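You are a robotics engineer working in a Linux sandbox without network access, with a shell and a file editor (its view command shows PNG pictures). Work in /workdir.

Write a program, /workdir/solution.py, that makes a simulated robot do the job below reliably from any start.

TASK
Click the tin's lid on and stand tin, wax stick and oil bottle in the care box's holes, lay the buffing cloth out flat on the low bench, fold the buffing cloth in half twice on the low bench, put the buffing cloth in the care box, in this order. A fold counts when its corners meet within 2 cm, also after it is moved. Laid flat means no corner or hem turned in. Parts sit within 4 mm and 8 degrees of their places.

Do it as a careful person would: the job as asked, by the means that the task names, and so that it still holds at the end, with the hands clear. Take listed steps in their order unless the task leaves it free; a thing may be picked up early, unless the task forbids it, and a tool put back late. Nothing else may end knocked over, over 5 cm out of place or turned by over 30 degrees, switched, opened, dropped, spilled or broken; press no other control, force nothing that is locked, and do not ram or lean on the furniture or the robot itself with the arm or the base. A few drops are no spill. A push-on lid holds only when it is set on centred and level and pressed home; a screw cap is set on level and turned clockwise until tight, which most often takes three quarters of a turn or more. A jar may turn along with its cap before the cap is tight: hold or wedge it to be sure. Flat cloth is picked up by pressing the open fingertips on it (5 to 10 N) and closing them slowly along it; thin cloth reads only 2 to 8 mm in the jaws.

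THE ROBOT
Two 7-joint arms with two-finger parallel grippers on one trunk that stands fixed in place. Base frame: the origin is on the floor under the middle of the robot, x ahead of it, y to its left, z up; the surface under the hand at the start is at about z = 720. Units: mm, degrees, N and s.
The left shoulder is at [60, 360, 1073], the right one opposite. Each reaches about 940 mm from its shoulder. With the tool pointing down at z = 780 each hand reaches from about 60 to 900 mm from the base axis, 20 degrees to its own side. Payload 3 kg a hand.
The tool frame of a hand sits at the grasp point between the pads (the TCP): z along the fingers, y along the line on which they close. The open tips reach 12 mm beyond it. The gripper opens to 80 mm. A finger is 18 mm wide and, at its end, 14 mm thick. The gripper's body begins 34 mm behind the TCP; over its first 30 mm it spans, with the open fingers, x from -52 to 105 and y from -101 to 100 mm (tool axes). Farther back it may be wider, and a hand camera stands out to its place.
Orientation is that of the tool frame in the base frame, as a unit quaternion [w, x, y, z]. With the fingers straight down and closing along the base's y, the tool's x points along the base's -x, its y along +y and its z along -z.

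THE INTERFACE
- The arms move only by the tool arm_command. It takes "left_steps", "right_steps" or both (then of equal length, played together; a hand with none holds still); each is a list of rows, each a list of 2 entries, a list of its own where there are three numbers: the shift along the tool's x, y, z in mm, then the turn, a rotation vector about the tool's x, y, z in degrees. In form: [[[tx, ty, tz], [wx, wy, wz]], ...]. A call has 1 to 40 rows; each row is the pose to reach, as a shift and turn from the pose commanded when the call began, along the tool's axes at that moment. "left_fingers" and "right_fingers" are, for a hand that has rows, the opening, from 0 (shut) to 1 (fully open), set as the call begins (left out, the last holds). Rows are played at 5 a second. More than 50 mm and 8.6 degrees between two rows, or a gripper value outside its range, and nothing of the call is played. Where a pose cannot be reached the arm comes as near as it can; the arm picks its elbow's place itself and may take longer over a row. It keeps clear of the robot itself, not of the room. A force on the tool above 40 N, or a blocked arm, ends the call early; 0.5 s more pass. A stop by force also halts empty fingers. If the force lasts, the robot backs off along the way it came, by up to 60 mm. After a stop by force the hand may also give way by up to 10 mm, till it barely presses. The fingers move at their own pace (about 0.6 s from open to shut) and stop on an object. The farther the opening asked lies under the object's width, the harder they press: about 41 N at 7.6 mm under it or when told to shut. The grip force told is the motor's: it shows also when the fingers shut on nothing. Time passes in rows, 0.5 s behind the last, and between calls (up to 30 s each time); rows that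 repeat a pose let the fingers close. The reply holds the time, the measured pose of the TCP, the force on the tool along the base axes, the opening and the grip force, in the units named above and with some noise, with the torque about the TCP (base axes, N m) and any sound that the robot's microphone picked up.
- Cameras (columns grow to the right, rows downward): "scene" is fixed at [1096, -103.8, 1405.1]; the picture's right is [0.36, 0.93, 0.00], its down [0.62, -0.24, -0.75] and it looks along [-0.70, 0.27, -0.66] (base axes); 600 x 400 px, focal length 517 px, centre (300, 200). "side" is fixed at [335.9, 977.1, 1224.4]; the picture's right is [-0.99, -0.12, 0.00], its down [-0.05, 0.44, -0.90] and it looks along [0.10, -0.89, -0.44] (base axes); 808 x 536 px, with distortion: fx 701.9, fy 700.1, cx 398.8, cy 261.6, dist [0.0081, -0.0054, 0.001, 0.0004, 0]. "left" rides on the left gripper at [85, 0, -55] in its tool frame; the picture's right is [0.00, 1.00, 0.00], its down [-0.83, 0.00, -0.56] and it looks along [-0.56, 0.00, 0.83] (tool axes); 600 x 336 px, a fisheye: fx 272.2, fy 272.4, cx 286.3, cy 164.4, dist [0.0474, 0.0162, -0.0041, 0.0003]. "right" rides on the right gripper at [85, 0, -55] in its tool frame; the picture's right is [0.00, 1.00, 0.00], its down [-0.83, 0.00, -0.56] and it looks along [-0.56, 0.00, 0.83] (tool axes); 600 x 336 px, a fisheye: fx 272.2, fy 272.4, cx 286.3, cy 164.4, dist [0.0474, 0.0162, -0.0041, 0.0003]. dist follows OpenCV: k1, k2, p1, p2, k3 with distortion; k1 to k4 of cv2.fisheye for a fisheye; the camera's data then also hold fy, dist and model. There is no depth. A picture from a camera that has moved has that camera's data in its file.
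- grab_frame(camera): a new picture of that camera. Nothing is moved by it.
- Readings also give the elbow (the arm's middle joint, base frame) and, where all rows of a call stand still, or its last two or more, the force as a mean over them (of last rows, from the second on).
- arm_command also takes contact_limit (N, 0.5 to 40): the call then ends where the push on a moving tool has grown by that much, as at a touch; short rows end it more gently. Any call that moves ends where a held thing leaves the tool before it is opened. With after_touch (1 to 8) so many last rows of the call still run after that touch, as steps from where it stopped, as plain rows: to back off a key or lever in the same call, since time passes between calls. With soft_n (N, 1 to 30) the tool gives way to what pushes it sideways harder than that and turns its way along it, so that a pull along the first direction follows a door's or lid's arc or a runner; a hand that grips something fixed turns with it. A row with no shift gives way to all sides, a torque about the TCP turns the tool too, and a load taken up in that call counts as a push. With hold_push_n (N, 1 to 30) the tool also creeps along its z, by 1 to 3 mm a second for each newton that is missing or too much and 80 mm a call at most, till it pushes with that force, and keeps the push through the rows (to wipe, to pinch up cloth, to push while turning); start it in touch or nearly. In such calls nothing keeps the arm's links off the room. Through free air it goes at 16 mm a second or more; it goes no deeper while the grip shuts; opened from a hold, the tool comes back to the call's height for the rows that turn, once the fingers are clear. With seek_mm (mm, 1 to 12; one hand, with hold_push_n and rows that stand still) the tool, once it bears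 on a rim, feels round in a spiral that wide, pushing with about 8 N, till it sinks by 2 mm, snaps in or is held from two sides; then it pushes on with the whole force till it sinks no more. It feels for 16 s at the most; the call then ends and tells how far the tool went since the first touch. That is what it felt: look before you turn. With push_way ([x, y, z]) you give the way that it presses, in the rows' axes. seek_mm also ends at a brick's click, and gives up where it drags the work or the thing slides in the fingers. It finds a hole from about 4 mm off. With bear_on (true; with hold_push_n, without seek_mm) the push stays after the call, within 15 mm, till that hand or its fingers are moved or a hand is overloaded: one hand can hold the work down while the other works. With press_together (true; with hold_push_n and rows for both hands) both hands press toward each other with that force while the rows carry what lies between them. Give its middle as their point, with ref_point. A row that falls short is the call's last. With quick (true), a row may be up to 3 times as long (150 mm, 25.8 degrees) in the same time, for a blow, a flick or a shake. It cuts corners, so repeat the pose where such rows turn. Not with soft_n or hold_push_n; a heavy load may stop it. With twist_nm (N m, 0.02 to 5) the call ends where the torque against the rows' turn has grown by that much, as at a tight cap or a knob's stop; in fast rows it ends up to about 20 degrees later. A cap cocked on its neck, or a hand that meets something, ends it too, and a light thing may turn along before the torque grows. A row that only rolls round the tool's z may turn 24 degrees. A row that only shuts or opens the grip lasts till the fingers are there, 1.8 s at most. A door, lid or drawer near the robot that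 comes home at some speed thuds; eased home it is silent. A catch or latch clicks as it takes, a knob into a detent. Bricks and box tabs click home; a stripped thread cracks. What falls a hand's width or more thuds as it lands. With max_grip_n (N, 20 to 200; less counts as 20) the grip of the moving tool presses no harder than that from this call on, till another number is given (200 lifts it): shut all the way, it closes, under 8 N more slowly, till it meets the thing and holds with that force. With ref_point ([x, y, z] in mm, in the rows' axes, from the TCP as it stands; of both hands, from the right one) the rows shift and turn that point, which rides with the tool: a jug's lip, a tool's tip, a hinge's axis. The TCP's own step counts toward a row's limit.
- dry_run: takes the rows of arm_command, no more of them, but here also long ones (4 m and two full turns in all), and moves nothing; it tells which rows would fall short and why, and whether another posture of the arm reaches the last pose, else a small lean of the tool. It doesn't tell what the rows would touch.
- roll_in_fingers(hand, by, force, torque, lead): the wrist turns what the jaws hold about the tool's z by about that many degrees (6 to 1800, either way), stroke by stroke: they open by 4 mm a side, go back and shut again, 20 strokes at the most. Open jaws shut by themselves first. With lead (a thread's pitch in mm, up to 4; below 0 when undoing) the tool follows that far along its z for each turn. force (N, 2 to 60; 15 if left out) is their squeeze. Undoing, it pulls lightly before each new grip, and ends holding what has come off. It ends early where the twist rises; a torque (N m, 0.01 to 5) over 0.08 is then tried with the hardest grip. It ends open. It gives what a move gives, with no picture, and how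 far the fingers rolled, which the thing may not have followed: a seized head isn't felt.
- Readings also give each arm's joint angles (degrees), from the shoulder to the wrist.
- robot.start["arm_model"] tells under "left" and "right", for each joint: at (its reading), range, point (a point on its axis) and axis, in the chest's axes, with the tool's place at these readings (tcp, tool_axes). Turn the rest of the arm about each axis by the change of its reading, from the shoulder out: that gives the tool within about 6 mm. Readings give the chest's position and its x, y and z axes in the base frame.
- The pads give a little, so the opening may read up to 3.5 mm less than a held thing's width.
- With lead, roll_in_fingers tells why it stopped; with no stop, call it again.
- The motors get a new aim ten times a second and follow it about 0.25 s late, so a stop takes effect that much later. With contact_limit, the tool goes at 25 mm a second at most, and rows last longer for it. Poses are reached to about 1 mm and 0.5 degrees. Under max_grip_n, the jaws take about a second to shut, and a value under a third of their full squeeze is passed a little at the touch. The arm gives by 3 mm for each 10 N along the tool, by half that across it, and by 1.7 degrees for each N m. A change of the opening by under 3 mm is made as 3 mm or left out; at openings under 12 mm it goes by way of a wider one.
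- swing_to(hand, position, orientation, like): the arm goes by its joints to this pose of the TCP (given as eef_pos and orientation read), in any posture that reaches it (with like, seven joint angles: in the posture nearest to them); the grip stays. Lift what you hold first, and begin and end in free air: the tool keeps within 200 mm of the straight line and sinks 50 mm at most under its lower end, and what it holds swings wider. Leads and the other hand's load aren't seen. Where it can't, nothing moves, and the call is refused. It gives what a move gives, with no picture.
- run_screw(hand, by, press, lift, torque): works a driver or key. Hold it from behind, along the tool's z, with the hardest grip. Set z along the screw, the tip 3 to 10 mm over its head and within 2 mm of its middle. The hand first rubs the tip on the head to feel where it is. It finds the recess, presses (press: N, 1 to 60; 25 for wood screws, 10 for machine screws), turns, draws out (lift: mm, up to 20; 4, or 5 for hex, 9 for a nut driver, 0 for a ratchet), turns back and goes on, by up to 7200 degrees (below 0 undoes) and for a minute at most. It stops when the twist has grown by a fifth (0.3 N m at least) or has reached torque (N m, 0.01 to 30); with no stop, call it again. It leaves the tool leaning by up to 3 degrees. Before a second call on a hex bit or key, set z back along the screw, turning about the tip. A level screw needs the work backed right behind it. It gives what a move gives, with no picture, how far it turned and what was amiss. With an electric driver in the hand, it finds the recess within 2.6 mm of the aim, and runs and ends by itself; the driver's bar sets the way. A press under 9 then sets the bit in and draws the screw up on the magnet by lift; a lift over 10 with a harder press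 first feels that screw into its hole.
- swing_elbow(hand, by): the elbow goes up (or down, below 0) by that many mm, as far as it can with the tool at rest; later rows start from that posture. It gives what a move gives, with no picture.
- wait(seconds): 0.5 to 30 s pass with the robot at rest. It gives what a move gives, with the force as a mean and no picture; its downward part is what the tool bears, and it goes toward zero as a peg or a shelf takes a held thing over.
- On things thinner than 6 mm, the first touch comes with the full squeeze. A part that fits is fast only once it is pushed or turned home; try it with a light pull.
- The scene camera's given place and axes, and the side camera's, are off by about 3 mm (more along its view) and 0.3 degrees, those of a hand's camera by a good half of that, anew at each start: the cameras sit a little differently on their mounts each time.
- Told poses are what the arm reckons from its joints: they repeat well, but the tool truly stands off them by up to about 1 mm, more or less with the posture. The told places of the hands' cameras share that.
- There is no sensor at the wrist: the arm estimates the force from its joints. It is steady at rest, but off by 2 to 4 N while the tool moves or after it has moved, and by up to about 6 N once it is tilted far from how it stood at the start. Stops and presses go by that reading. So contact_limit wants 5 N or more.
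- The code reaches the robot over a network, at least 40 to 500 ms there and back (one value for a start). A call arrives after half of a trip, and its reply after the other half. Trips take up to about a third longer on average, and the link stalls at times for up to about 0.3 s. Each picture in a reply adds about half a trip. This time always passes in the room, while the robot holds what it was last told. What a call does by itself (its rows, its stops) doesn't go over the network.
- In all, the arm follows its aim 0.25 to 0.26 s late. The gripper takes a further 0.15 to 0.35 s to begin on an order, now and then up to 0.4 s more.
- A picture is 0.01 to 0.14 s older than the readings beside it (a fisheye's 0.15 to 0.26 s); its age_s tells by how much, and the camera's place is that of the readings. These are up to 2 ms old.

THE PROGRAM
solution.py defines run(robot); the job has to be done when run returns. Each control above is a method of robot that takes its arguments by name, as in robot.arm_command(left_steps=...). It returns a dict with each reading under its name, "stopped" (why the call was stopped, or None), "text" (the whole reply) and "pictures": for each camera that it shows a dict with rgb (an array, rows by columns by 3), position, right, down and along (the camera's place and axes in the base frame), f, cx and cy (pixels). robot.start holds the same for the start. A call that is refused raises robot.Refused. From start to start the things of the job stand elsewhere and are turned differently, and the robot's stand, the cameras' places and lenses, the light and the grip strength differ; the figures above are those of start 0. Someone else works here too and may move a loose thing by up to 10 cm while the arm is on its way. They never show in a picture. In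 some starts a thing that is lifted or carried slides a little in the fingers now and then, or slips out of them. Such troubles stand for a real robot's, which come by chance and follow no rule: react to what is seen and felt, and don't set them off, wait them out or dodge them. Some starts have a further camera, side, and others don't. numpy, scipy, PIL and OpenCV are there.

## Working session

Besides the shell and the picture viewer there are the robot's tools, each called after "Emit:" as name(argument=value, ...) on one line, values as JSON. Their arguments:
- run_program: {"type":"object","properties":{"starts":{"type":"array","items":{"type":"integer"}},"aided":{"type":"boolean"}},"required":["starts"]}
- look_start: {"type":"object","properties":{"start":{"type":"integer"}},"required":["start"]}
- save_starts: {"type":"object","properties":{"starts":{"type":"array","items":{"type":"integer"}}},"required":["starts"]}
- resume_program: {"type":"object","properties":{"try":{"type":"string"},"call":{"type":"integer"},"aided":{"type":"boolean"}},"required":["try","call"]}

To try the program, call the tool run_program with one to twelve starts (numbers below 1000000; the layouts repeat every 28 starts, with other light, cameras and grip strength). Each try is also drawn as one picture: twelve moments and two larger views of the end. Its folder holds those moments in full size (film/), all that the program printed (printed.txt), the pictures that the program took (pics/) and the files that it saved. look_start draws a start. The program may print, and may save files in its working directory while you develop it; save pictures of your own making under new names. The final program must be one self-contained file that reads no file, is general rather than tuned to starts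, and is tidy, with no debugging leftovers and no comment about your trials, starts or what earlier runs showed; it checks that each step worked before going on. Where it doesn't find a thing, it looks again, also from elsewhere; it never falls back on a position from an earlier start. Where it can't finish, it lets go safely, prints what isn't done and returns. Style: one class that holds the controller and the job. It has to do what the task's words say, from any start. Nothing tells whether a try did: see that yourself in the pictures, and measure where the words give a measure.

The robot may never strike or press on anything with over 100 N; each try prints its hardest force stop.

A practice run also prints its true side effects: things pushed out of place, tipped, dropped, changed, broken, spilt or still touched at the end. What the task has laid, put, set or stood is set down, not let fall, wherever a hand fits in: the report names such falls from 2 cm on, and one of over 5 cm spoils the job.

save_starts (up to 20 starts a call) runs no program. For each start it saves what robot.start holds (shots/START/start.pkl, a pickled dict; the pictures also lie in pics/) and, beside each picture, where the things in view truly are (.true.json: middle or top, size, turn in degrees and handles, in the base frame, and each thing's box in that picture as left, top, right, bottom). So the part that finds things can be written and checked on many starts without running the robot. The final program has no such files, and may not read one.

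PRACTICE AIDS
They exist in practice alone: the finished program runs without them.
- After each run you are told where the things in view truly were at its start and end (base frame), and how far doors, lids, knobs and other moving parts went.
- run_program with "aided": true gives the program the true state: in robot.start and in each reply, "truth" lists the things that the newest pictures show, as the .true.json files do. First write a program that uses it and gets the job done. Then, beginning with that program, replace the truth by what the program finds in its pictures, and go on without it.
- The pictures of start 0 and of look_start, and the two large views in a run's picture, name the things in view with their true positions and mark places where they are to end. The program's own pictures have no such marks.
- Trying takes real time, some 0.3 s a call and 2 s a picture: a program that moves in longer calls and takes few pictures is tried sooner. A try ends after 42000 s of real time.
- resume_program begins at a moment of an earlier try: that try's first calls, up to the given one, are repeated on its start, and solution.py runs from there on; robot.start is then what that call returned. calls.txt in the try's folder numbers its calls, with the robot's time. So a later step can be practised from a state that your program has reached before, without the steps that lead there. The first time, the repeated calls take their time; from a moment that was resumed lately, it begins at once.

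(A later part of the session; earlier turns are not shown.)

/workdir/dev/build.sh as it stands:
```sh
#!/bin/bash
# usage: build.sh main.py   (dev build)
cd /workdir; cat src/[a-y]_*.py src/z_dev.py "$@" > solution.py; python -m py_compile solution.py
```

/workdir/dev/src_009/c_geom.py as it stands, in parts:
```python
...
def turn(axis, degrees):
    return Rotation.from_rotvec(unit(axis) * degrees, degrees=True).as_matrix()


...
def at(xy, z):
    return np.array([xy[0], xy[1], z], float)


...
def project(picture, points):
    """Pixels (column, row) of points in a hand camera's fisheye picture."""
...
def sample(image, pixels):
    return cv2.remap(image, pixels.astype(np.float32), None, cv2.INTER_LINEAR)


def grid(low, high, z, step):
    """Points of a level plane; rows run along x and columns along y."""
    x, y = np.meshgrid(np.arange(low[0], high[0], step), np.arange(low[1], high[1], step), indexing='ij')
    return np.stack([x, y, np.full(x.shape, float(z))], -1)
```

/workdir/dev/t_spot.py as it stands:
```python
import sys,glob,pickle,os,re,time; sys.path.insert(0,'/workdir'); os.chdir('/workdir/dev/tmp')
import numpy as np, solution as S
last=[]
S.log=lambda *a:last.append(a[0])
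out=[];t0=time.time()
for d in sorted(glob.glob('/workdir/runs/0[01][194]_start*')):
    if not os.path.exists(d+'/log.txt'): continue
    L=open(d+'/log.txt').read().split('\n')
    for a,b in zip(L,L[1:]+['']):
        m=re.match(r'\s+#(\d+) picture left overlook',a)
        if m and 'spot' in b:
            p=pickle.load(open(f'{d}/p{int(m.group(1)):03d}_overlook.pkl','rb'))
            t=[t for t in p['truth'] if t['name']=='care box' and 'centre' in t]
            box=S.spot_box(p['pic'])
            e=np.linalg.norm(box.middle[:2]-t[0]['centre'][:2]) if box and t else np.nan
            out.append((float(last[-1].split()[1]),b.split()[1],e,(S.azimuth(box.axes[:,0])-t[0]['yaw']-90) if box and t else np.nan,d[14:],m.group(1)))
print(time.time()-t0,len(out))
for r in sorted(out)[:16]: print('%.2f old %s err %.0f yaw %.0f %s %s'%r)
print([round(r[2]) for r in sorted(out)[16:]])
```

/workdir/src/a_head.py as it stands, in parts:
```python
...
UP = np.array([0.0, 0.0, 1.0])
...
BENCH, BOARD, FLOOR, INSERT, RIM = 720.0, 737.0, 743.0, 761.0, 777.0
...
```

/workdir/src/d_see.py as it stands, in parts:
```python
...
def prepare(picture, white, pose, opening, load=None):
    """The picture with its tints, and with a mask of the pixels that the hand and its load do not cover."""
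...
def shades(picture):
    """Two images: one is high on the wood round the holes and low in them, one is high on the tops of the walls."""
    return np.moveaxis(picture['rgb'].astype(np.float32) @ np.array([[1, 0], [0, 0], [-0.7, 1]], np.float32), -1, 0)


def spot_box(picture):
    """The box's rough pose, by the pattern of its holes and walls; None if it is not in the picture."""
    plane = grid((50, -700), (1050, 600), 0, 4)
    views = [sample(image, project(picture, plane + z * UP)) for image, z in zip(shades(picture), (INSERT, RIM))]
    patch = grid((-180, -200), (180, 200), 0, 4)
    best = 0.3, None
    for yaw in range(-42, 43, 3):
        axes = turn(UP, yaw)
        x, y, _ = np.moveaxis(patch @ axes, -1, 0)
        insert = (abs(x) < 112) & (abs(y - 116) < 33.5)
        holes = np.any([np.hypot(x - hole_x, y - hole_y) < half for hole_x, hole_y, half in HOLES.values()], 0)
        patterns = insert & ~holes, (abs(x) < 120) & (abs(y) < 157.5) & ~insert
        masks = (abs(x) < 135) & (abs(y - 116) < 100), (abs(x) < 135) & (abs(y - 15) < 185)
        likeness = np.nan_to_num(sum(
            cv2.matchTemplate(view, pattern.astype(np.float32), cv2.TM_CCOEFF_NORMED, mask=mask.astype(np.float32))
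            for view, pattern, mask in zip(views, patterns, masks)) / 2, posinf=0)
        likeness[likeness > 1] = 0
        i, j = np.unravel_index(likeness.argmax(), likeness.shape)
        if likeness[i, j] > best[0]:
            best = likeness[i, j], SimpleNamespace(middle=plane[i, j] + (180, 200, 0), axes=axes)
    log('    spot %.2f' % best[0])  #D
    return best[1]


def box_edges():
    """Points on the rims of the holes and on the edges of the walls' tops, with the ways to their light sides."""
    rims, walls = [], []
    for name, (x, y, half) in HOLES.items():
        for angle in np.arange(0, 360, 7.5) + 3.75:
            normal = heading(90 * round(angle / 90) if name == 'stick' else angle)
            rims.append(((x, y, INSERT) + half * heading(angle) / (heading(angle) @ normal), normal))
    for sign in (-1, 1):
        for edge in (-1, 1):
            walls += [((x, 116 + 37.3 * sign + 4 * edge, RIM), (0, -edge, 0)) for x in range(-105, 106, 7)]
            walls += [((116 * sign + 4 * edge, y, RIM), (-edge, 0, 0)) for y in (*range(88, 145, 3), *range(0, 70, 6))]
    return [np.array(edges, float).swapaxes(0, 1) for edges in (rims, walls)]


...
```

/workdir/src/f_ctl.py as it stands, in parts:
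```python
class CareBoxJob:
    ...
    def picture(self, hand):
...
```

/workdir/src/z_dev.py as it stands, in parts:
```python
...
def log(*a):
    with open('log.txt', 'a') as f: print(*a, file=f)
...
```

View /workdir/dev/m.png

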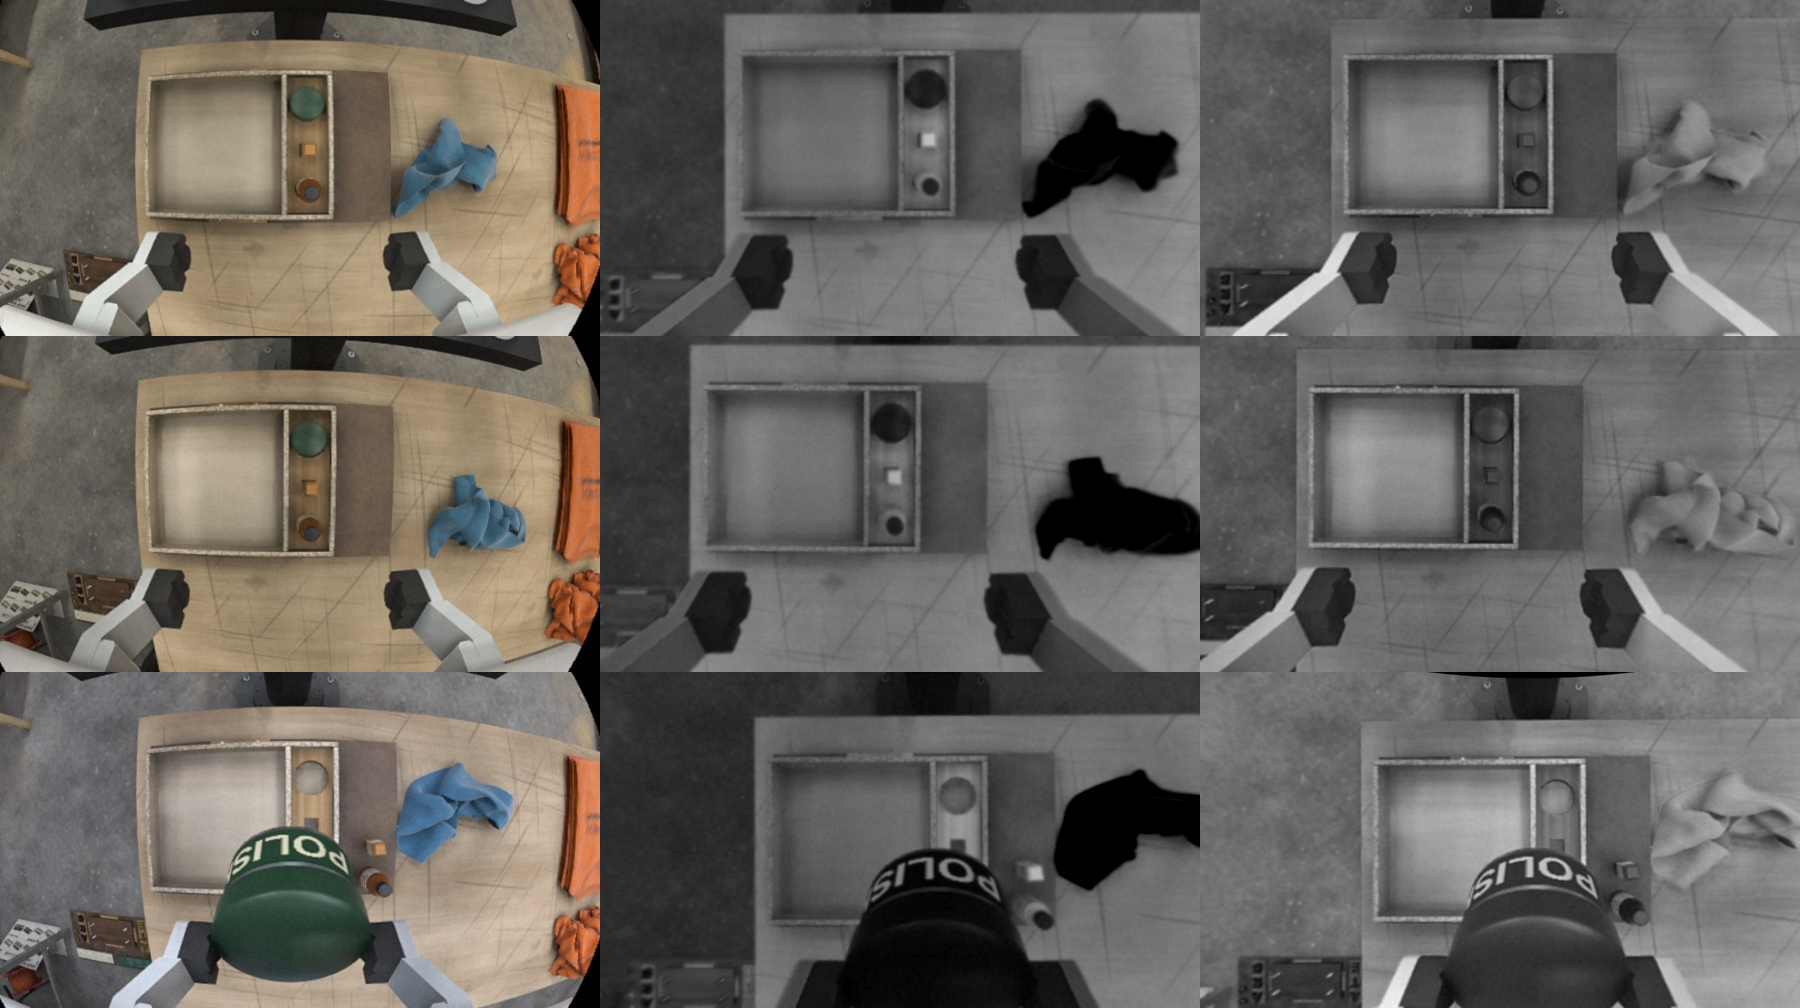

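```bash
cd /workdir; python - <<'E'
s=open('src/d_see.py').read()
old=s[s.index("def spot_box("):s.index("def box_edges(")]
new='''def spot_box(picture):
    """The box's rough pose, by the thin light lines that the tops of its walls make; None if it is not to be seen."""
    plane = grid((50, -700), (1050, 600), RIM, 2.5)
    pixels = project(picture, plane)
    view = np.log(sample(shades(picture)[1], pixels) + 10)
    lines = np.tanh(4 * cv2.morphologyEx(view, cv2.MORPH_TOPHAT, np.ones((7, 7)))) * sample(picture['clear'], pixels)
    lines -= cv2.GaussianBlur(lines, (0, 0), 6)
    patch = grid((-200, -200), (200, 200), 0, 2.5)
    best = 0.12, None
    for yaw in range(-42, 43, 2):
        axes = turn(UP, yaw)
        x, y, _ = np.moveaxis(patch @ axes, -1, 0)
        walls = (abs(x) < 120) & (abs(y) < 157.5) & ((abs(x) > 112) | (abs(y) > 149.5) | (abs(y - 78.7) < 4))
        likeness = cv2.matchTemplate(lines, walls.astype(np.float32) / walls.sum().item(), cv2.TM_CCORR)
        i, j = np.unravel_index(likeness.argmax(), likeness.shape)
        if likeness[i, j] > best[0]:
            best = likeness[i, j], SimpleNamespace(middle=at(plane[i, j] + 200, 0), axes=axes)
    log('    spot %.2f' % best[0])  #D
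    return best[1]


'''
open('src/d_see.py','w').write(s.replace(old,new))
s=open('dev/t_spot.py').read()
s=s.replace("box=S.spot_box(p['pic'])","w,x,y,z=p['last']['left_orientation']; pic=S.prepare(p['pic'],p['white'],(np.array(p['last']['left_eef_pos']),S.Rotation.from_quat([x,y,z,w]).as_matrix()),p['last']['left_opening'],p.get('load') and S.SimpleNamespace(**p['load'])); box=S.spot_box(pic)")
open('dev/t_spot.py','w').write(s)
E
dev/build.sh dev/c3.py; python dev/t_spot.py
```

```text
5.157267093658447 52
0.29 old 0.40 err 0 yaw 0 011_start84 149
0.29 old 0.40 err 2 yaw 0 011_start84 91
0.30 old 0.40 err 0 yaw 0 011_start84 120
0.33 old 0.54 err 4 yaw 0 011_start84 151
0.35 old 0.54 err 4 yaw 0 011_start84 122
0.35 old 0.67 err 4 yaw 0 011_start84 3
0.38 old 0.55 err 4 yaw 0 011_start84 93
0.38 old 0.67 err 2 yaw 0 014_start112 3
0.39 old 0.45 err 2 yaw 0 011_start89 91
0.40 old 0.65 err 2 yaw 0 011_start88 3
0.41 old 0.47 err 2 yaw 0 011_start86 84
0.42 old 0.47 err 0 yaw 0 011_start84 247
0.42 old 0.57 err 0 yaw 0 014_start122 3
0.42 old 0.66 err 0 yaw 0 011_start84 53
0.43 old 0.56 err 2 yaw 0 011_start94 3
0.43 old 0.65 err 0 yaw 0 014_start126 3
[5, 2, 2, 2, 2, 0, 0, 4, 0, 0, 0, 2, 0, 5, 2, 2, 2, 2, 0, 2, 2, 2, 0, 2, 2, 2, 0, 3, 0, 2, 0, 2, 2, 3, 0, 0]
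```

```bash
cd /workdir; wc -l src/*.py dev/*.py; cat src/a_head.py src/f_ctl.py
```

```text
    40 src/a_head.py
     4 src/b_colours.py
    56 src/c_geom.py
    54 src/c_geom2.py
   247 src/d_see.py
    67 src/e_sheet.py
   154 src/f_ctl.py
   332 src/g_rigid.py
   350 src/h_cloth.py
    33 src/i_job.py
    37 src/z_dev.py
    16 dev/apex.py
    69 dev/base0.py
   116 dev/base1.py
    11 dev/boxtrack.py
    42 dev/c1.py
    45 dev/c2.py
    41 dev/c3.py
    17 dev/cam.py
    21 dev/crop.py
   236 dev/d_see_old.py
    11 dev/e1.py
    13 dev/e2.py
    39 dev/e3.py
    11 dev/e4.py
    20 dev/e5.py
    19 dev/e6.py
    13 dev/e7.py
    14 dev/e8.py
    10 dev/e9.py
     9 dev/f3.py
    36 dev/fake.py
    86 dev/fake2.py
    35 dev/fake3.py
    14 dev/hang.py
    17 dev/k2.py
    14 dev/k3.py
    40 dev/k4.py
    58 dev/kin.py
    16 dev/known.py
    25 dev/lib.py
    14 dev/mont.py
    18 dev/pin.py
    15 dev/presses.py
    21 dev/r1.py
     6 dev/rawm.py
    12 dev/sheets.py
    23 dev/show.py
    32 dev/state.py
    22 dev/summ.py
    18 dev/t1.py
    20 dev/t2.py
    56 dev/t3.py
    24 dev/t4.py
    19 dev/t_load.py
    19 dev/t_spot.py
    26 dev/train.py
     8 dev/v1.py
    15 dev/v2.py
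    28 dev/v3.py
    26 dev/v4.py
     7 dev/v5.py
    12 dev/w1.py
    17 dev/w2.py
  2946 total
"""Packs a wood care box: lid on the tin; tin, wax stick and oil bottle into their holes;
the buffing cloth laid flat, folded twice and put in. Units: mm, degrees, N; base frame."""
from functools import lru_cache
from types import SimpleNamespace

import cv2
import numpy as np
from scipy.optimize import minimize
from scipy.spatial.transform import Rotation

UP = np.array([0.0, 0.0, 1.0])
SHOULDER = {'left': np.array([60.0, 360.0]), 'right': np.array([60.0, -360.0])}
CAMERA_AT = np.array([85.0, 0.0, -55.0])
CAMERA_ALONG = np.array([-0.5616, 0.0, 0.8275])

# Heights of the bench, the board and the parts of the box.
BENCH, BOARD, FLOOR, INSERT, RIM = 720.0, 737.0, 743.0, 761.0, 777.0

# Holes in the box's own frame: x, y and half the width.
HOLES = {'tin': (-65.5, 116.0, 27.8), 'stick': (9.8, 116.0, 11.3), 'bottle': (72.0, 116.0, 19.4)}

# Outlines from the middle of the foot to the middle of the top: radius, height and colour up to there.
PROFILES = {
    'lid': [(27.5, 0, 'green'), (27.5, 11, 'green'), (0, 12, 'green')],
    'bottle': [(18, 0, 'glass'), (18, 18, 'glass'), (18, 53, 'grey'), (18, 65, 'glass'), (15, 72, 'glass'),
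               (9.5, 77, 'glass'), (9.5, 92, 'cap'), (0, 92, 'cap')],
    'open tin': [(26, 0, 'mirror'), (26, 3, 'grey'), (26, 22, 'green'), (26, 34, 'grey'), (24, 34, 'grey'),
                 (0, 34, 'polish')],
    'tin': [(26, 0, 'mirror'), (26, 3, 'grey'), (26, 22, 'green'), (26, 26, 'grey'), (27.5, 26, 'green'),
            (27.5, 37, 'green'), (0, 38, 'green')],
    'stick': [(10, 0, 'wax'), (10, 23, 'wax'), (10, 50, 'grey'), (10, 57, 'wax'), (7.5, 62, 'wax'), (0, 62, 'wax')],
}
TELLTALES = {'lid': ('green',), 'bottle': ('glass',), 'open tin': ('polish', 'green'), 'tin': ('green',),
             'stick': ('wax',)}

# How high over a thing's foot the grasp point goes.
GRIP_HEIGHT = {'lid': 15, 'bottle': 65, 'open tin': 26, 'tin': 41, 'stick': 54}

# Side of the square cloth, and how far inside a hem the middle of a pinching finger goes.
CLOTH, INSET = 350.0, 14.0


class CareBoxJob:
    """The controller of both arms, and the job."""

    def __init__(self, robot):
        self.robot = robot
        self.reading = robot.start
        self.aim = {hand: self.pose(hand) for hand in SHOULDER}
        self.white = {hand: bench_tint(robot.start['pictures'][hand]) for hand in SHOULDER}
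        self.camera_error = {hand: np.zeros(2) for hand in SHOULDER}
        self.box = None
        self.bench = None
        self.things = {}
        self.load = None
        self.sounds = ''
        self.lid_on = False

    # ---------------------------------------------------------------- arms and cameras

    def pose(self, hand):
        w, x, y, z = self.reading[hand + '_orientation']
        return np.array(self.reading[hand + '_eef_pos'], float), Rotation.from_quat([x, y, z, w]).as_matrix()

    def opening(self, hand):
        return self.reading[hand + '_opening']

    def rows(self, hand, path):
        position, axes = self.aim[hand]
        return [[((p - position) @ axes).tolist(), Rotation.from_matrix(axes.T @ a).as_rotvec(degrees=True).tolist()]
                for p, a in path]

    def play(self, paths, fingers=None, **options):
        """Plays a list of poses for each hand; tells whether a touch ended it. Any other stop is an error."""
        feeling = 'contact_limit' in options or 'hold_push_n' in options
        for first in range(0, len(next(iter(paths.values()))), 40):
            call = {hand + '_steps': self.rows(hand, path[first:first + 40]) for hand, path in paths.items()}
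            call.update({hand + '_fingers': width / 80 for hand, width in (fingers or {}).items()})
            self.reading = self.robot.arm_command(**call, **options)
            self.sounds += str(self.reading.get('heard') or '')
            stopped, short = self.reading['stopped'], any('out of reach' in key for key in self.reading)
            dev_call(self, paths, first, options)  #D
            for hand, path in paths.items():
                (position, axes), (goal, goal_axes) = self.pose(hand), path[first:first + 40][-1]
                if stopped or feeling or np.linalg.norm(position - goal) > 2:
                    self.aim[hand] = position, axes
                else:
                    self.aim[hand] = goal, goal_axes
            if stopped and 'left the tool' in stopped:
                self.load = None
            elif stopped and feeling:
                return True
            if stopped or short:
                raise RuntimeError(stopped or 'an arm fell short')
        return False

    def move(self, *legs, step=45, pace=8, rest=0, fingers=None, **options):
        """Goes straight through the legs, each of which gives a pose for one hand or both."""
        paths = {hand: [self.aim[hand]] for leg in legs for hand in leg}
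        for leg in legs:
            ends = {hand: leg.get(hand, path[-1]) for hand, path in paths.items()}
            count = max(rows_needed(hand, paths[hand][-1], end, step, pace) for hand, end in ends.items())
            for hand, end in ends.items():
                paths[hand] += between(hand, paths[hand][-1], end, count)
        return self.play({hand: path[1:] + path[-1:] * rest for hand, path in paths.items()}, fingers, **options)

    def stay(self, hands, rows, width=None, **options):
        fingers = None if width is None else {hand: width for hand in hands}
        return self.play({hand: [self.aim[hand]] * rows for hand in hands}, fingers, **options)

    def settle(self, hand, pose, **options):
        """Moves to a pose in free air and takes out what the arm misses it by."""
        self.move({hand: pose}, rest=2, **options)
        if np.linalg.norm(self.pose(hand)[0] - pose[0]) > 0.4:
            self.aim[hand] = self.pose(hand)
            self.move({hand: pose}, rest=1)

    def swing(self, hand, pose):
        """Goes through free air to a pose, and arrives with the elbow up."""
        reach = azimuth(pose[0][:2] - SHOULDER[hand])
        roll = twist(hand, *pose)[1] - 180 - reach
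        sign = 1 if hand == 'right' else -1
        x, y, z, w = Rotation.from_matrix(pose[1]).as_quat().tolist()
        self.reading = self.robot.swing_to(hand=hand, position=pose[0].tolist(), orientation=[w, x, y, z],
                                           like=[float(sign * reach), 20, 0, 110, 0, 60, float(-sign * roll)])
        dev_call(self, {hand: [pose]}, 0, {'swing': 1})  #D
        self.aim[hand] = self.pose(hand)
        if self.reading['stopped']:
            raise RuntimeError(self.reading['stopped'])

    def can_follow(self, hand, poses):
        if not all(at_ease(hand, pose) for pose in poses):
            return False
        path = [self.aim[hand]]
        for pose in poses:
            path += between(hand, path[-1], pose, min(rows_needed(hand, path[-1], pose, 200, 40), 39 // len(poses)))
        reply = self.robot.dry_run(**{hand + '_steps': self.rows(hand, path[1:])})
        dev_dry(self, hand, poses, reply)  #D
        return not any('fall short' in key for key in reply)

    def picture(self, hand):
        reply = self.robot.grab_frame(camera=hand)
        picture = dict(reply['pictures'][hand])
        across, down = self.camera_error[hand]
        picture['position'] = picture['position'] + across * picture['right'] + down * picture['down']
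        dev_picture(self, hand, picture, reply)  #D
        load = self.load if self.load and self.load.hand == hand else None
        return prepare(picture, self.white[hand], self.pose(hand), self.opening(hand), load)

    @staticmethod
    def viewpoint(target, distance, side=180, slant=0):
        """The pose from which a hand's camera looks at a point from above, or by a slant from its own side."""
        axes = tool(side, 34 - slant)
        return target - axes @ (distance * CAMERA_ALONG + CAMERA_AT), axes

    def look(self, hand, pose):
        self.move({hand: pose}, rest=2, fingers=None if self.load else {hand: 80})
        return self.picture(hand)

    def overlook(self, target, distance, side=90):
        """A picture of a point by the left camera, from as nearly above as the arm allows."""
        poses = [self.viewpoint(target, distance, side, slant) for slant in range(0, 60, 5)]
        return self.look('left', next((pose for pose in poses if extension('left', pose) < 680), poses[-1]))

    def rise(self, hand, z):
        position, axes = self.aim[hand]
        if position[2] < z - 1:
            away = position[:2] - SHOULDER[hand]
            clear = SHOULDER[hand] + unit(away) * np.clip(np.linalg.norm(away), 400, 720)
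            self.move({hand: (at(position, min(z, max(position[2], 830))), axes)}, {hand: (at(clear, z), axes)})

    def park(self, hand):
        place = at(SHOULDER[hand] + (440, 0), 1100)
        if np.linalg.norm(self.aim[hand][0] - place) > 10:
            self.rise(hand, 950)
            self.swing(hand, (place, tool(180)))

    def unwind(self, hand):
        """Brings an arm whose elbow has wandered back into a plain posture."""
        joints = self.reading[hand + '_joint angles']
        if max(abs(joints[2]), abs(joints[4])) > 25:
            self.rise(hand, 950)
            position, axes = self.aim[hand]
            away = SHOULDER[hand] + 540 * unit(position[:2] - SHOULDER[hand])
            self.swing(hand, (at(away, 1000), tool(150 if hand == 'left' else 260)))

    def raise_elbows(self):
        """Lifts an elbow that has wandered sideways, with the tool at rest."""
        for hand in SHOULDER:
            joints = self.reading[hand + '_joint angles']
            if joints[1] > 12 and abs(joints[2]) > 30:
                self.reading = self.robot.swing_elbow(hand=hand, by=200)
                dev_call(self, {hand: [self.aim[hand]]}, 0, {'elbow': 1})  #D
                self.aim[hand] = self.pose(hand)
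```

```bash
cd /workdir; cat src/h_cloth.py
```

```text
    # ---------------------------------------------------------------- handling the cloth

    def free_edge(self):
        """The y from which on the cloth lies well clear of the board."""
        return max(self.in_box(x, 270, 0)[1] for x in (-135, 135)) + 22

    def see_cloth(self):
        """The outline of the cloth on the bench, from high above."""
        self.unwind('left')
        pictures = []
        for spots in (((20, 440), (110, 360)), ((0, 50), (230, 200), (150, 650))):
            pictures += [self.overlook(self.bench + (x, y, 0), 470) for x, y in spots]
            try:
                return cloth_outline(pictures, self.bench + (130, 350, 0), 600, 2)
            except RuntimeError:
                self.park('right')
        raise RuntimeError('the cloth was not found')

    def holds_cloth(self, hand):
        return 1 < self.opening(hand) < 25

    @staticmethod
    def reaching(hand, point, side, least=0):
        """A hand at a point with its camera to one side, leaning no more than its reach asks.
        Low down it leans only so that both fingertips stay level."""
        toward = azimuth(point[:2] - SHOULDER[hand]) + (180 if extension(hand, (point, tool(side))) < 400 else 0)
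        level = side + 180 if least else toward + wrap(side - toward, 180)
        toward = level + wrap(toward - level) * np.clip((point[2] - 765) / 60, 0, 1)
        for lean in range(least, 25 if point[2] < 765 else 80, 2):
            pose = point, tool(side, lean, toward)
            if (228 if point[2] < RIM else 255) < extension(hand, pose) < 703:
                break
        return pose

    def line(self, right, span, along=90):
        """Both hands with the cloth between them, the left one so far from the right toward an azimuth."""
        return {'right': self.reaching('right', right, along + 180, 18 if span < 200 else 0),
                'left': self.reaching('left', right + span * heading(along), along)}

    def lifted(self, hands, by):
        return {hand: raised(self.aim[hand], by) for hand in hands}

    def press_on(self, poses, width):
        """Sets the fingertips on the cloth, and presses lightly."""
        self.move({hand: raised(pose, 42) for hand, pose in poses.items()},
                  {hand: raised(pose, 3) for hand, pose in poses.items()}, step=30, fingers=dict.fromkeys(poses, width))
        self.stay(poses, 6, hold_push_n=DEV.press)

    def pinch(self, poses, width):
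        """Presses the open fingertips on the cloth and shuts them; gives the hands that then hold nothing."""
        self.press_on(poses, width)
        if self.stay(poses, 2, 0, hold_push_n=DEV.press):
            self.stay(poses, 2, 0, hold_push_n=DEV.press)
        self.move(self.lifted(poses, 18), step=9, fingers=dict.fromkeys(poses, 0))
        return [hand for hand in poses if not self.holds_cloth(hand)]

    def let_go(self, hands, width, press=False):
        """Opens the fingers and lifts them off. If they press meanwhile, they spread the pleat that they held."""
        if press:
            self.stay(hands, 4, hold_push_n=6)
        try:
            self.stay(hands, 2, width)
        except RuntimeError:
            self.move(self.lifted(hands, 8))
            self.stay(hands, 2, width)
        self.move(self.lifted(hands, 70), step=20)

    def hem_pose(self, hand, hem, along, inset, z, layers=1):
        """A hand's pose on a hem, which is given by the way into the cloth across it, the way along it, and its ends.
        With one end the hand is so far along from that, with two in the middle."""
        inward, onward, ends = hem
        point = np.mean(ends, 0) + along * onward * (len(ends) == 1) + inset * inward
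        point[1] = max(point[1], self.free_edge() - 6)
        return self.reaching(hand, at(point, z), azimuth(-inward), 18 if layers > 1 and hand == 'right' else 0)

    def look_at_hems(self, hems, layers=1):
        """Hovers over the hems, and corrects their ends."""
        self.move({hand: raised(self.hem_pose(hand, hem, 25, INSET + 6, BENCH, layers), 108) for hand, hem in hems.items()},
                  rest=2, fingers=dict.fromkeys(hems, 60))
        self.raise_elbows()
        for hand, (inward, onward, ends) in hems.items():
            picture = self.picture(hand)
            for k, end in enumerate(ends):
                ends[k] = corner(cloth_outline([picture], end, 75, 1), azimuth((2 * k - 1) * onward - inward)).point
                if np.linalg.norm(ends[k] - end) > 45:
                    raise RuntimeError('the cloth is no longer in its place')

    def take_hems(self, hems, layers=1):
        """Pinches hems, closing along them."""
        hems, grips = dict(hems), {}
        for deeper in (0, 4, 8):
            self.look_at_hems(hems, layers)
            for hand, hem in hems.items():
                inset = INSET + deeper + (8 if layers > 1 and hand == 'left' else 0)
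                grips[hand] = self.hem_pose(hand, hem, DEV.w / 2 + 8, inset, BENCH + 12 + 2 * layers, layers)
            missed = self.pinch({hand: grips[hand] for hand in hems}, DEV.w)
            for hand in hems if layers > 1 else ():  #D
                self.picture(hand)  #D
            hems = {hand: hems[hand] for hand in missed}
            if not hems:
                return {hand: grip[0] for hand, grip in grips.items()}
            self.let_go(hems, DEV.w)
        raise RuntimeError('the cloth cannot be pinched')

    @staticmethod
    def side_hems(corners):
        across = unit(corners[1] - corners[0] + (corners[2] - corners[3] if len(corners) > 2 else 0))
        onward = np.cross(across, UP)
        return {'right': (across, onward, list(corners[::3])), 'left': (-across, onward, list(corners[1:3]))}

    def take_sides(self, corners, layers=1):
        """Both hands pinch the cloth's sides: next to the near corners, or in the middle if all four are given.
        Tells how far apart they hold it."""
        grips = self.take_hems(self.side_hems(corners), layers)
        return np.linalg.norm(grips['left'] - grips['right'])

    def lay(self, end, way, hang, span, along=90, travel=None, first=()):
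        """Lets the hanging cloth down so that it trails flat behind the hands, which go toward an azimuth till the right
        one is at the given end. They keep it taut: nearly level at first, and steeply at last."""
        legs = []
        for t in np.linspace(1, 0, 7):
            point = end + t * (hang + 15) * UP - t * t * (travel or hang + 45) * heading(way)
            inward = heading(way) * np.sign((SHOULDER['right'] - point[:2]) @ heading(way)[:2])
            reach = np.interp(point[2], (760, 850, 950), (835, 885, 912))
            back = next((d for d in range(0, 400, 3)
                         if np.linalg.norm((point + d * inward)[:2] - SHOULDER['right']) < reach), 0)
            legs.append(self.line(point + back * inward, span, along))
        self.move(*first, legs[0], step=35, rest=1)
        self.raise_elbows()
        self.move(*legs[1:], step=25)

    def withdraw_right(self):
        position, axes = self.aim['right']
        away = at((430, min(self.bench[1] - 20, position[1])), 1020)
        self.move({'right': self.reaching('right', at(position, max(position[2], 900)), azimuth(axes[:, 0]))},
                  {'right': (away, tool(260))})
        self.unwind('right')

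    def drop_cloth(self):
        """Lets what the hands hold of the cloth hang out, lowers it on to the free part of the bench, and lets go."""
        self.stay(SHOULDER, 2)
        holding = [hand for hand in ('right', 'left') if self.holds_cloth(hand)][:1]
        self.move({hand: self.reaching(hand, at(position, max(position[2], 1000)), azimuth(axes[:, 0]))
                   for hand, (position, axes) in self.aim.items()},
                  fingers={hand: 80 for hand in SHOULDER if hand not in holding})
        self.raise_elbows()
        spot = np.array([self.bench[0] - 70, self.free_edge() + 70])
        if holding == ['right']:
            self.move({'left': (at(SHOULDER['left'] + (400, 330), 1150), tool(120))})
            self.move({'right': self.reaching('right', at(spot + (40, 0), 1250), 270)}, rest=1)
            if DEV.shake:
                top = self.aim['right']
                self.play({'right': [(top[0] + k * np.array([45, 0, 0]), top[1]) for k in (-1, 1, -1, 1, -1, 0, 0, 0)]}, quick=True)
            self.move({'right': self.reaching('right', at(spot + (40, 0), 1000), 270)},
                      {'right': self.reaching('right', at(spot - (30, 30), 790), 270)}, step=35)
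        elif holding:
            self.withdraw_right()
            self.move(*({'left': (self.bench + point, tool(90))} for point in ((-40, 450, 520), (60, 500, 60))))
        self.let_go(holding or ['left'], 80)
        self.withdraw_right()

    # ---------------------------------------------------------------- laying the cloth flat

    def hang_heap(self, outline):
        """The left hand takes the heap by its edge and holds it up."""
        poses = []
        if outline[:, 1].min() < self.bench[1] + 200:
            self.park('right')
        middle = outline.mean(0)
        far = outline[np.linalg.norm(outline - middle, axis=1).argmax()]
        mode = DEV.modes[DEV.heaps % len(DEV.modes)]; DEV.heaps += 1; log('    heap mode', mode)
        key = {'side': lambda point: np.linalg.norm(point - middle), 'end': lambda point: -np.linalg.norm(point - middle),
               'off': lambda point: abs(np.linalg.norm(point - far) - 90)}[mode]
        for end in sorted(outline[::6], key=key):
            near = outline[np.linalg.norm(outline - end, axis=1) < 25]
            tangent = at(np.linalg.svd(near[:, :2] - near[:, :2].mean(0))[2][0], 0)
            inward = unit(middle - end) if mode == 'end' else np.cross(tangent, UP)
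            if cv2.pointPolygonTest(outline[:, :2].astype(np.float32), (end + 10 * inward)[:2].tolist(), False) < 0:
                inward = -inward
            point = at(end + 18 * inward, terrain(self.box, end + 18 * inward) + 15)
            x, y, _ = point - self.bench
            if x > -160 and y < 690 and 330 < np.linalg.norm(point[:2] - SHOULDER['left']) < 770:
                poses.append((point, tool(120 + wrap(azimuth(inward) + (90 if mode == 'end' else 0) - 120, 180))))
        pose = next(filter(None, (self.choose('left', None, poses[k:k + 4], 50, poses[k][0][2] - 15)
                                  for k in range(0, len(poses), 4))), None)
        if pose is None:
            raise RuntimeError('the left hand cannot get at the cloth')
        self.move({'left': (at(pose[0], 900), pose[1])})
        if self.pinch({'left': pose}, 40):
            raise RuntimeError('the heap was missed')
        top = at((480, min(self.bench[1] + 470, 360)), 1400)
        self.move({'left': raised(self.aim['left'], 150)},
                  {'left': (top, tool(90)), 'right': self.facing(at(top, 1080), 80, 370)}, rest=2, fingers={'right': 80})

    @staticmethod
    def facing(point, way, distance):
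        """The pose from which the right camera looks level at a point."""
        axes = tool(way + 180, 56, way)
        return point - axes @ (distance * CAMERA_ALONG + CAMERA_AT), axes

    def catch_lowest_corner(self):
        """The right hand takes the lowest tip of the hanging cloth, which is a corner; tells how low it hung."""
        top, picture = self.aim['left'][0], self.picture('right')
        sight = lowest_sight(picture)
        tip = picture['position'] + sight * np.linalg.norm((top - picture['position'])[:2]) / np.linalg.norm(sight[:2])
        lift = np.clip(985 - tip[2], -120, 60)
        self.move({'left': raised(self.aim['left'], lift), 'right': self.facing(tip + lift * UP, 95, 270)}, rest=2)
        tip = tip + lift * UP
        for _ in range(3):
            pictures = [self.look('right', self.facing(tip, way, 270)) for way in (95, 45, 70)]
            origins, sights = np.array([p['position'] for p in pictures]), np.array([lowest_sight(p) for p in pictures])
            tip, miss = meeting(origins, sights)
            tip[2] = (origins + sights * np.einsum('ij,ij->i', tip - origins, sights)[:, None])[:, 2].min()
            log('    tip', tip.round(), 'miss %.1f' % miss)  #D
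            if np.linalg.norm((tip - top)[:2]) > 160 or tip[2] < 900:
                break
            grip, axes = tip + 13 * UP + 3 * heading(80), tool(260, 90, 80)
            self.move({'right': (grip - 110 * heading(80), axes)}, {'right': (grip, axes)}, step=30)
            self.stay(['right'], 3, 0)
            if self.holds_cloth('right'):
                return np.linalg.norm(self.aim['left'][0] - grip)
            self.move({'right': (grip - 130 * heading(80), axes)}, fingers={'right': 80})
        raise RuntimeError('the lowest corner of the cloth was not caught')

    def near_end(self, hang):
        """Where the right hand ends when it lays cloth toward the robot: as far out as its reach allows."""
        y = self.free_edge() + INSET
        farthest = SHOULDER['right'][0] + np.sqrt(max(912 ** 2 - (y - SHOULDER['right'][1]) ** 2, 0))
        return np.array([np.clip(farthest - hang - 45, self.bench[0] - 125, 420), y, BENCH + 17])

    def take_next_corner(self, length):
        """Lays the cloth down between both hands, so that a second corner points outward, and takes that."""
        span = length - 15
        along = 90 - np.degrees(np.arccos(min(375 / span, 1)))
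        self.lay(raised((self.near_end(330), None), 25)[0], 180, 300, span, along, travel=370)
        self.let_go(['left'], 80)
        held = at(self.aim['right'][0], BENCH + 2)
        middle = held + 200 * heading(along) + 200 * heading(along - 90)
        outline = cloth_outline([self.look('left', self.viewpoint(middle, 420, 90, 20))], middle, 300, 2)
        apex = corner(outline, along - 110).point
        log('    apex', apex.round(), 'from held %.0f' % np.linalg.norm(held - apex), 'length %.0f' % length)  #D
        if not 235 < np.linalg.norm(held - apex) < 390:
            raise RuntimeError('no neighbouring corner came out')
        hem = unit(held - apex)
        self.take_hems({'left': (hem, np.cross(hem, UP), [apex])})

    def lay_outward(self, span=None):
        """Stretches the held hem and lets the cloth down away from the robot, so that its free corners lie near."""
        start = self.near_end(400) + (0, 0, 345)
        self.move(self.lifted(SHOULDER, 90), self.line(start + (60, 0, 0), span or 285), step=35, rest=1)
        if span is None:
            self.move({'left': (self.aim['left'][0] + (0, 55, 0), self.aim['left'][1])}, step=5, contact_limit=5)
            span = self.aim['left'][0][1] - self.aim['right'][0][1] - 10
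        log('    span %.0f' % span)  #D
        self.lay(start + (360, 0, -325), 0, 315, span, travel=380)
        self.let_go(list(SHOULDER), 60)

    def lay_inward(self):
        """Lets the cloth down toward the robot, so that it lies flat but for the held hem."""
        hang, span = CLOTH - DEV.w - 8, CLOTH - 2 * INSET + 2
        end = self.near_end(hang)
        self.lay(end + (0, 0, DEV.back), 180, hang - DEV.back, span, first=[self.lifted(SHOULDER, 90)])
        if DEV.back:
            self.move(self.line(end + (DEV.back, 0, 0), span), step=6)
        self.let_go(list(SHOULDER), DEV.w, press=True)

    def smooth(self, corners):
        """Presses on the near corners and draws them out, which pulls the ridges out of the cloth."""
        hems = self.side_hems(corners[:2])
        self.look_at_hems(hems)
        self.press_on({hand: self.hem_pose(hand, hem, 14, 13, BENCH + 14) for hand, hem in hems.items()}, 0)
        room = min(self.aim[hand][0][0] for hand in SHOULDER) - self.bench[0] + 180
        pull = np.clip(CLOTH + 8 - sides(corners)[1::2].min(), 0, max(room, 10))
        out = (CLOTH - np.linalg.norm(hems['left'][2][0] - hems['right'][2][0])) / 2 + DEV.out
        log('    smooth pull %.0f out %.0f' % (pull, out))  #D
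        self.move({hand: (self.aim[hand][0] - pull * onward - out * inward, self.aim[hand][1])
                   for hand, (inward, onward, _) in hems.items()}, step=6, rest=1, hold_push_n=DEV.wipe_n)
        self.move(self.lifted(SHOULDER, 70), step=20)

    def flatten(self):
        """Lays the cloth flat, and gives its corners."""
        last = []
        for _ in range(DEV.rounds):
            outline = self.see_cloth()
            corners, stray = quad(outline)
            log('  sheet area %.2f' % (area(outline) / CLOTH ** 2), sides(corners).round(), 'stray %.0f' % stray, last[-1:], dev_cloth())  #D
            if sides(corners).min() > 336 and stray < 9 or DEV.enough(last, corners):
                return corners
            right, left = corner(outline, 225), corner(outline, 135)
            near = np.linalg.norm(left.point - right.point)
            try:
                if sides(corners).min() > 290 and stray < 25 and last[-2:] != ['smooth'] * 2:
                    last.append('smooth')
                    self.smooth(corners)
                elif area(outline) > (0.3 if last[-1:] == ["out"] else 0.4) * CLOTH ** 2 and 270 < near < 375:
                    last.append('in' if last[-1:] == ['out'] and right.clean and left.clean else 'out')
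                    span = self.take_sides([right.point, left.point])
                    self.lay_inward() if last[-1] == 'in' else self.lay_outward(min(span, 322) if near > 325 else None)
                else:
                    last.append('out')
                    self.hang_heap(outline)
                    self.take_next_corner(self.catch_lowest_corner())
                    self.lay_outward()
                self.withdraw_right()
            except RuntimeError as error:
                log('ERROR', error)  #D
                last.append('drop')
                self.drop_cloth()
        raise RuntimeError('the cloth does not come to lie flat')

    # ---------------------------------------------------------------- folding the cloth and putting it in

    def lay_doubled(self, end, way, span, along, first):
        """Lays down cloth that hangs by its middle, and tips the crease over as the fingers open."""
        self.lay(end, way, (CLOTH - DEV.w) / 2, span, along, first=first)
        if DEV.wipe:
            self.move({hand: (position + 28 * heading(way), axes) for hand, (position, axes) in self.aim.items()},
                      step=7, fingers=dict.fromkeys(SHOULDER, 30))
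        self.let_go(list(SHOULDER), 30)
        self.withdraw_right()

    def fold_once(self, corners):
        """Lifts the flat cloth by its middle line, and lays it down doubled, lengthwise away from the robot."""
        span = CLOTH - 2 * INSET + 2
        self.take_sides(corners)
        middle = (self.aim['left'][0] + self.aim['right'][0]) / 2
        along = azimuth(self.aim['left'][0] - self.aim['right'][0])
        first = [self.line(at(middle - span / 2 * heading(a), z), span, a)
                 for a, z in ((along, 830), (along, 935), (60, 935), (30, 935))]
        end = np.array([max(self.bench[0] - 165, 335), self.free_edge() + 18, BENCH + 21])
        self.lay_doubled(end, 270, span, 0, first)

    def fold_again(self, corners):
        """Lifts the halved cloth by its middle, and lays it down with the new crease toward the robot."""
        span = self.take_sides(corners, 2)
        along = azimuth(self.aim['left'][0] - self.aim['right'][0])
        first = [self.line(at(self.aim['right'][0], z), span, along) for z in (830, 935)]
        self.lay_doubled(np.array([390, self.free_edge() + INSET + 5, BENCH + 25]), 180, span, 90, first)

    def put_in_box(self, corners):
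        """Takes the folded cloth next to its crease, and lets it down flat into the box."""
        span = self.take_sides(corners[:2], 4)
        hang, along = CLOTH / 2 - DEV.w - 8, azimuth(self.box.axes[:, 1])
        end = self.in_box(-57, -41 - span / 2, FLOOR + 24)
        first = [self.line(at(self.aim['right'][0] + (x, 0, 0), z), span) for x, z in ((50, 830), (80, 1005))]
        first.append(self.line(at(end + 150 * self.box.axes[:, 0], 1005), span, along))
        self.lay(end, along + 90, hang, span, along, travel=150, first=first)
        self.let_go(list(SHOULDER), DEV.w, press=True)
        self.park('right')
```

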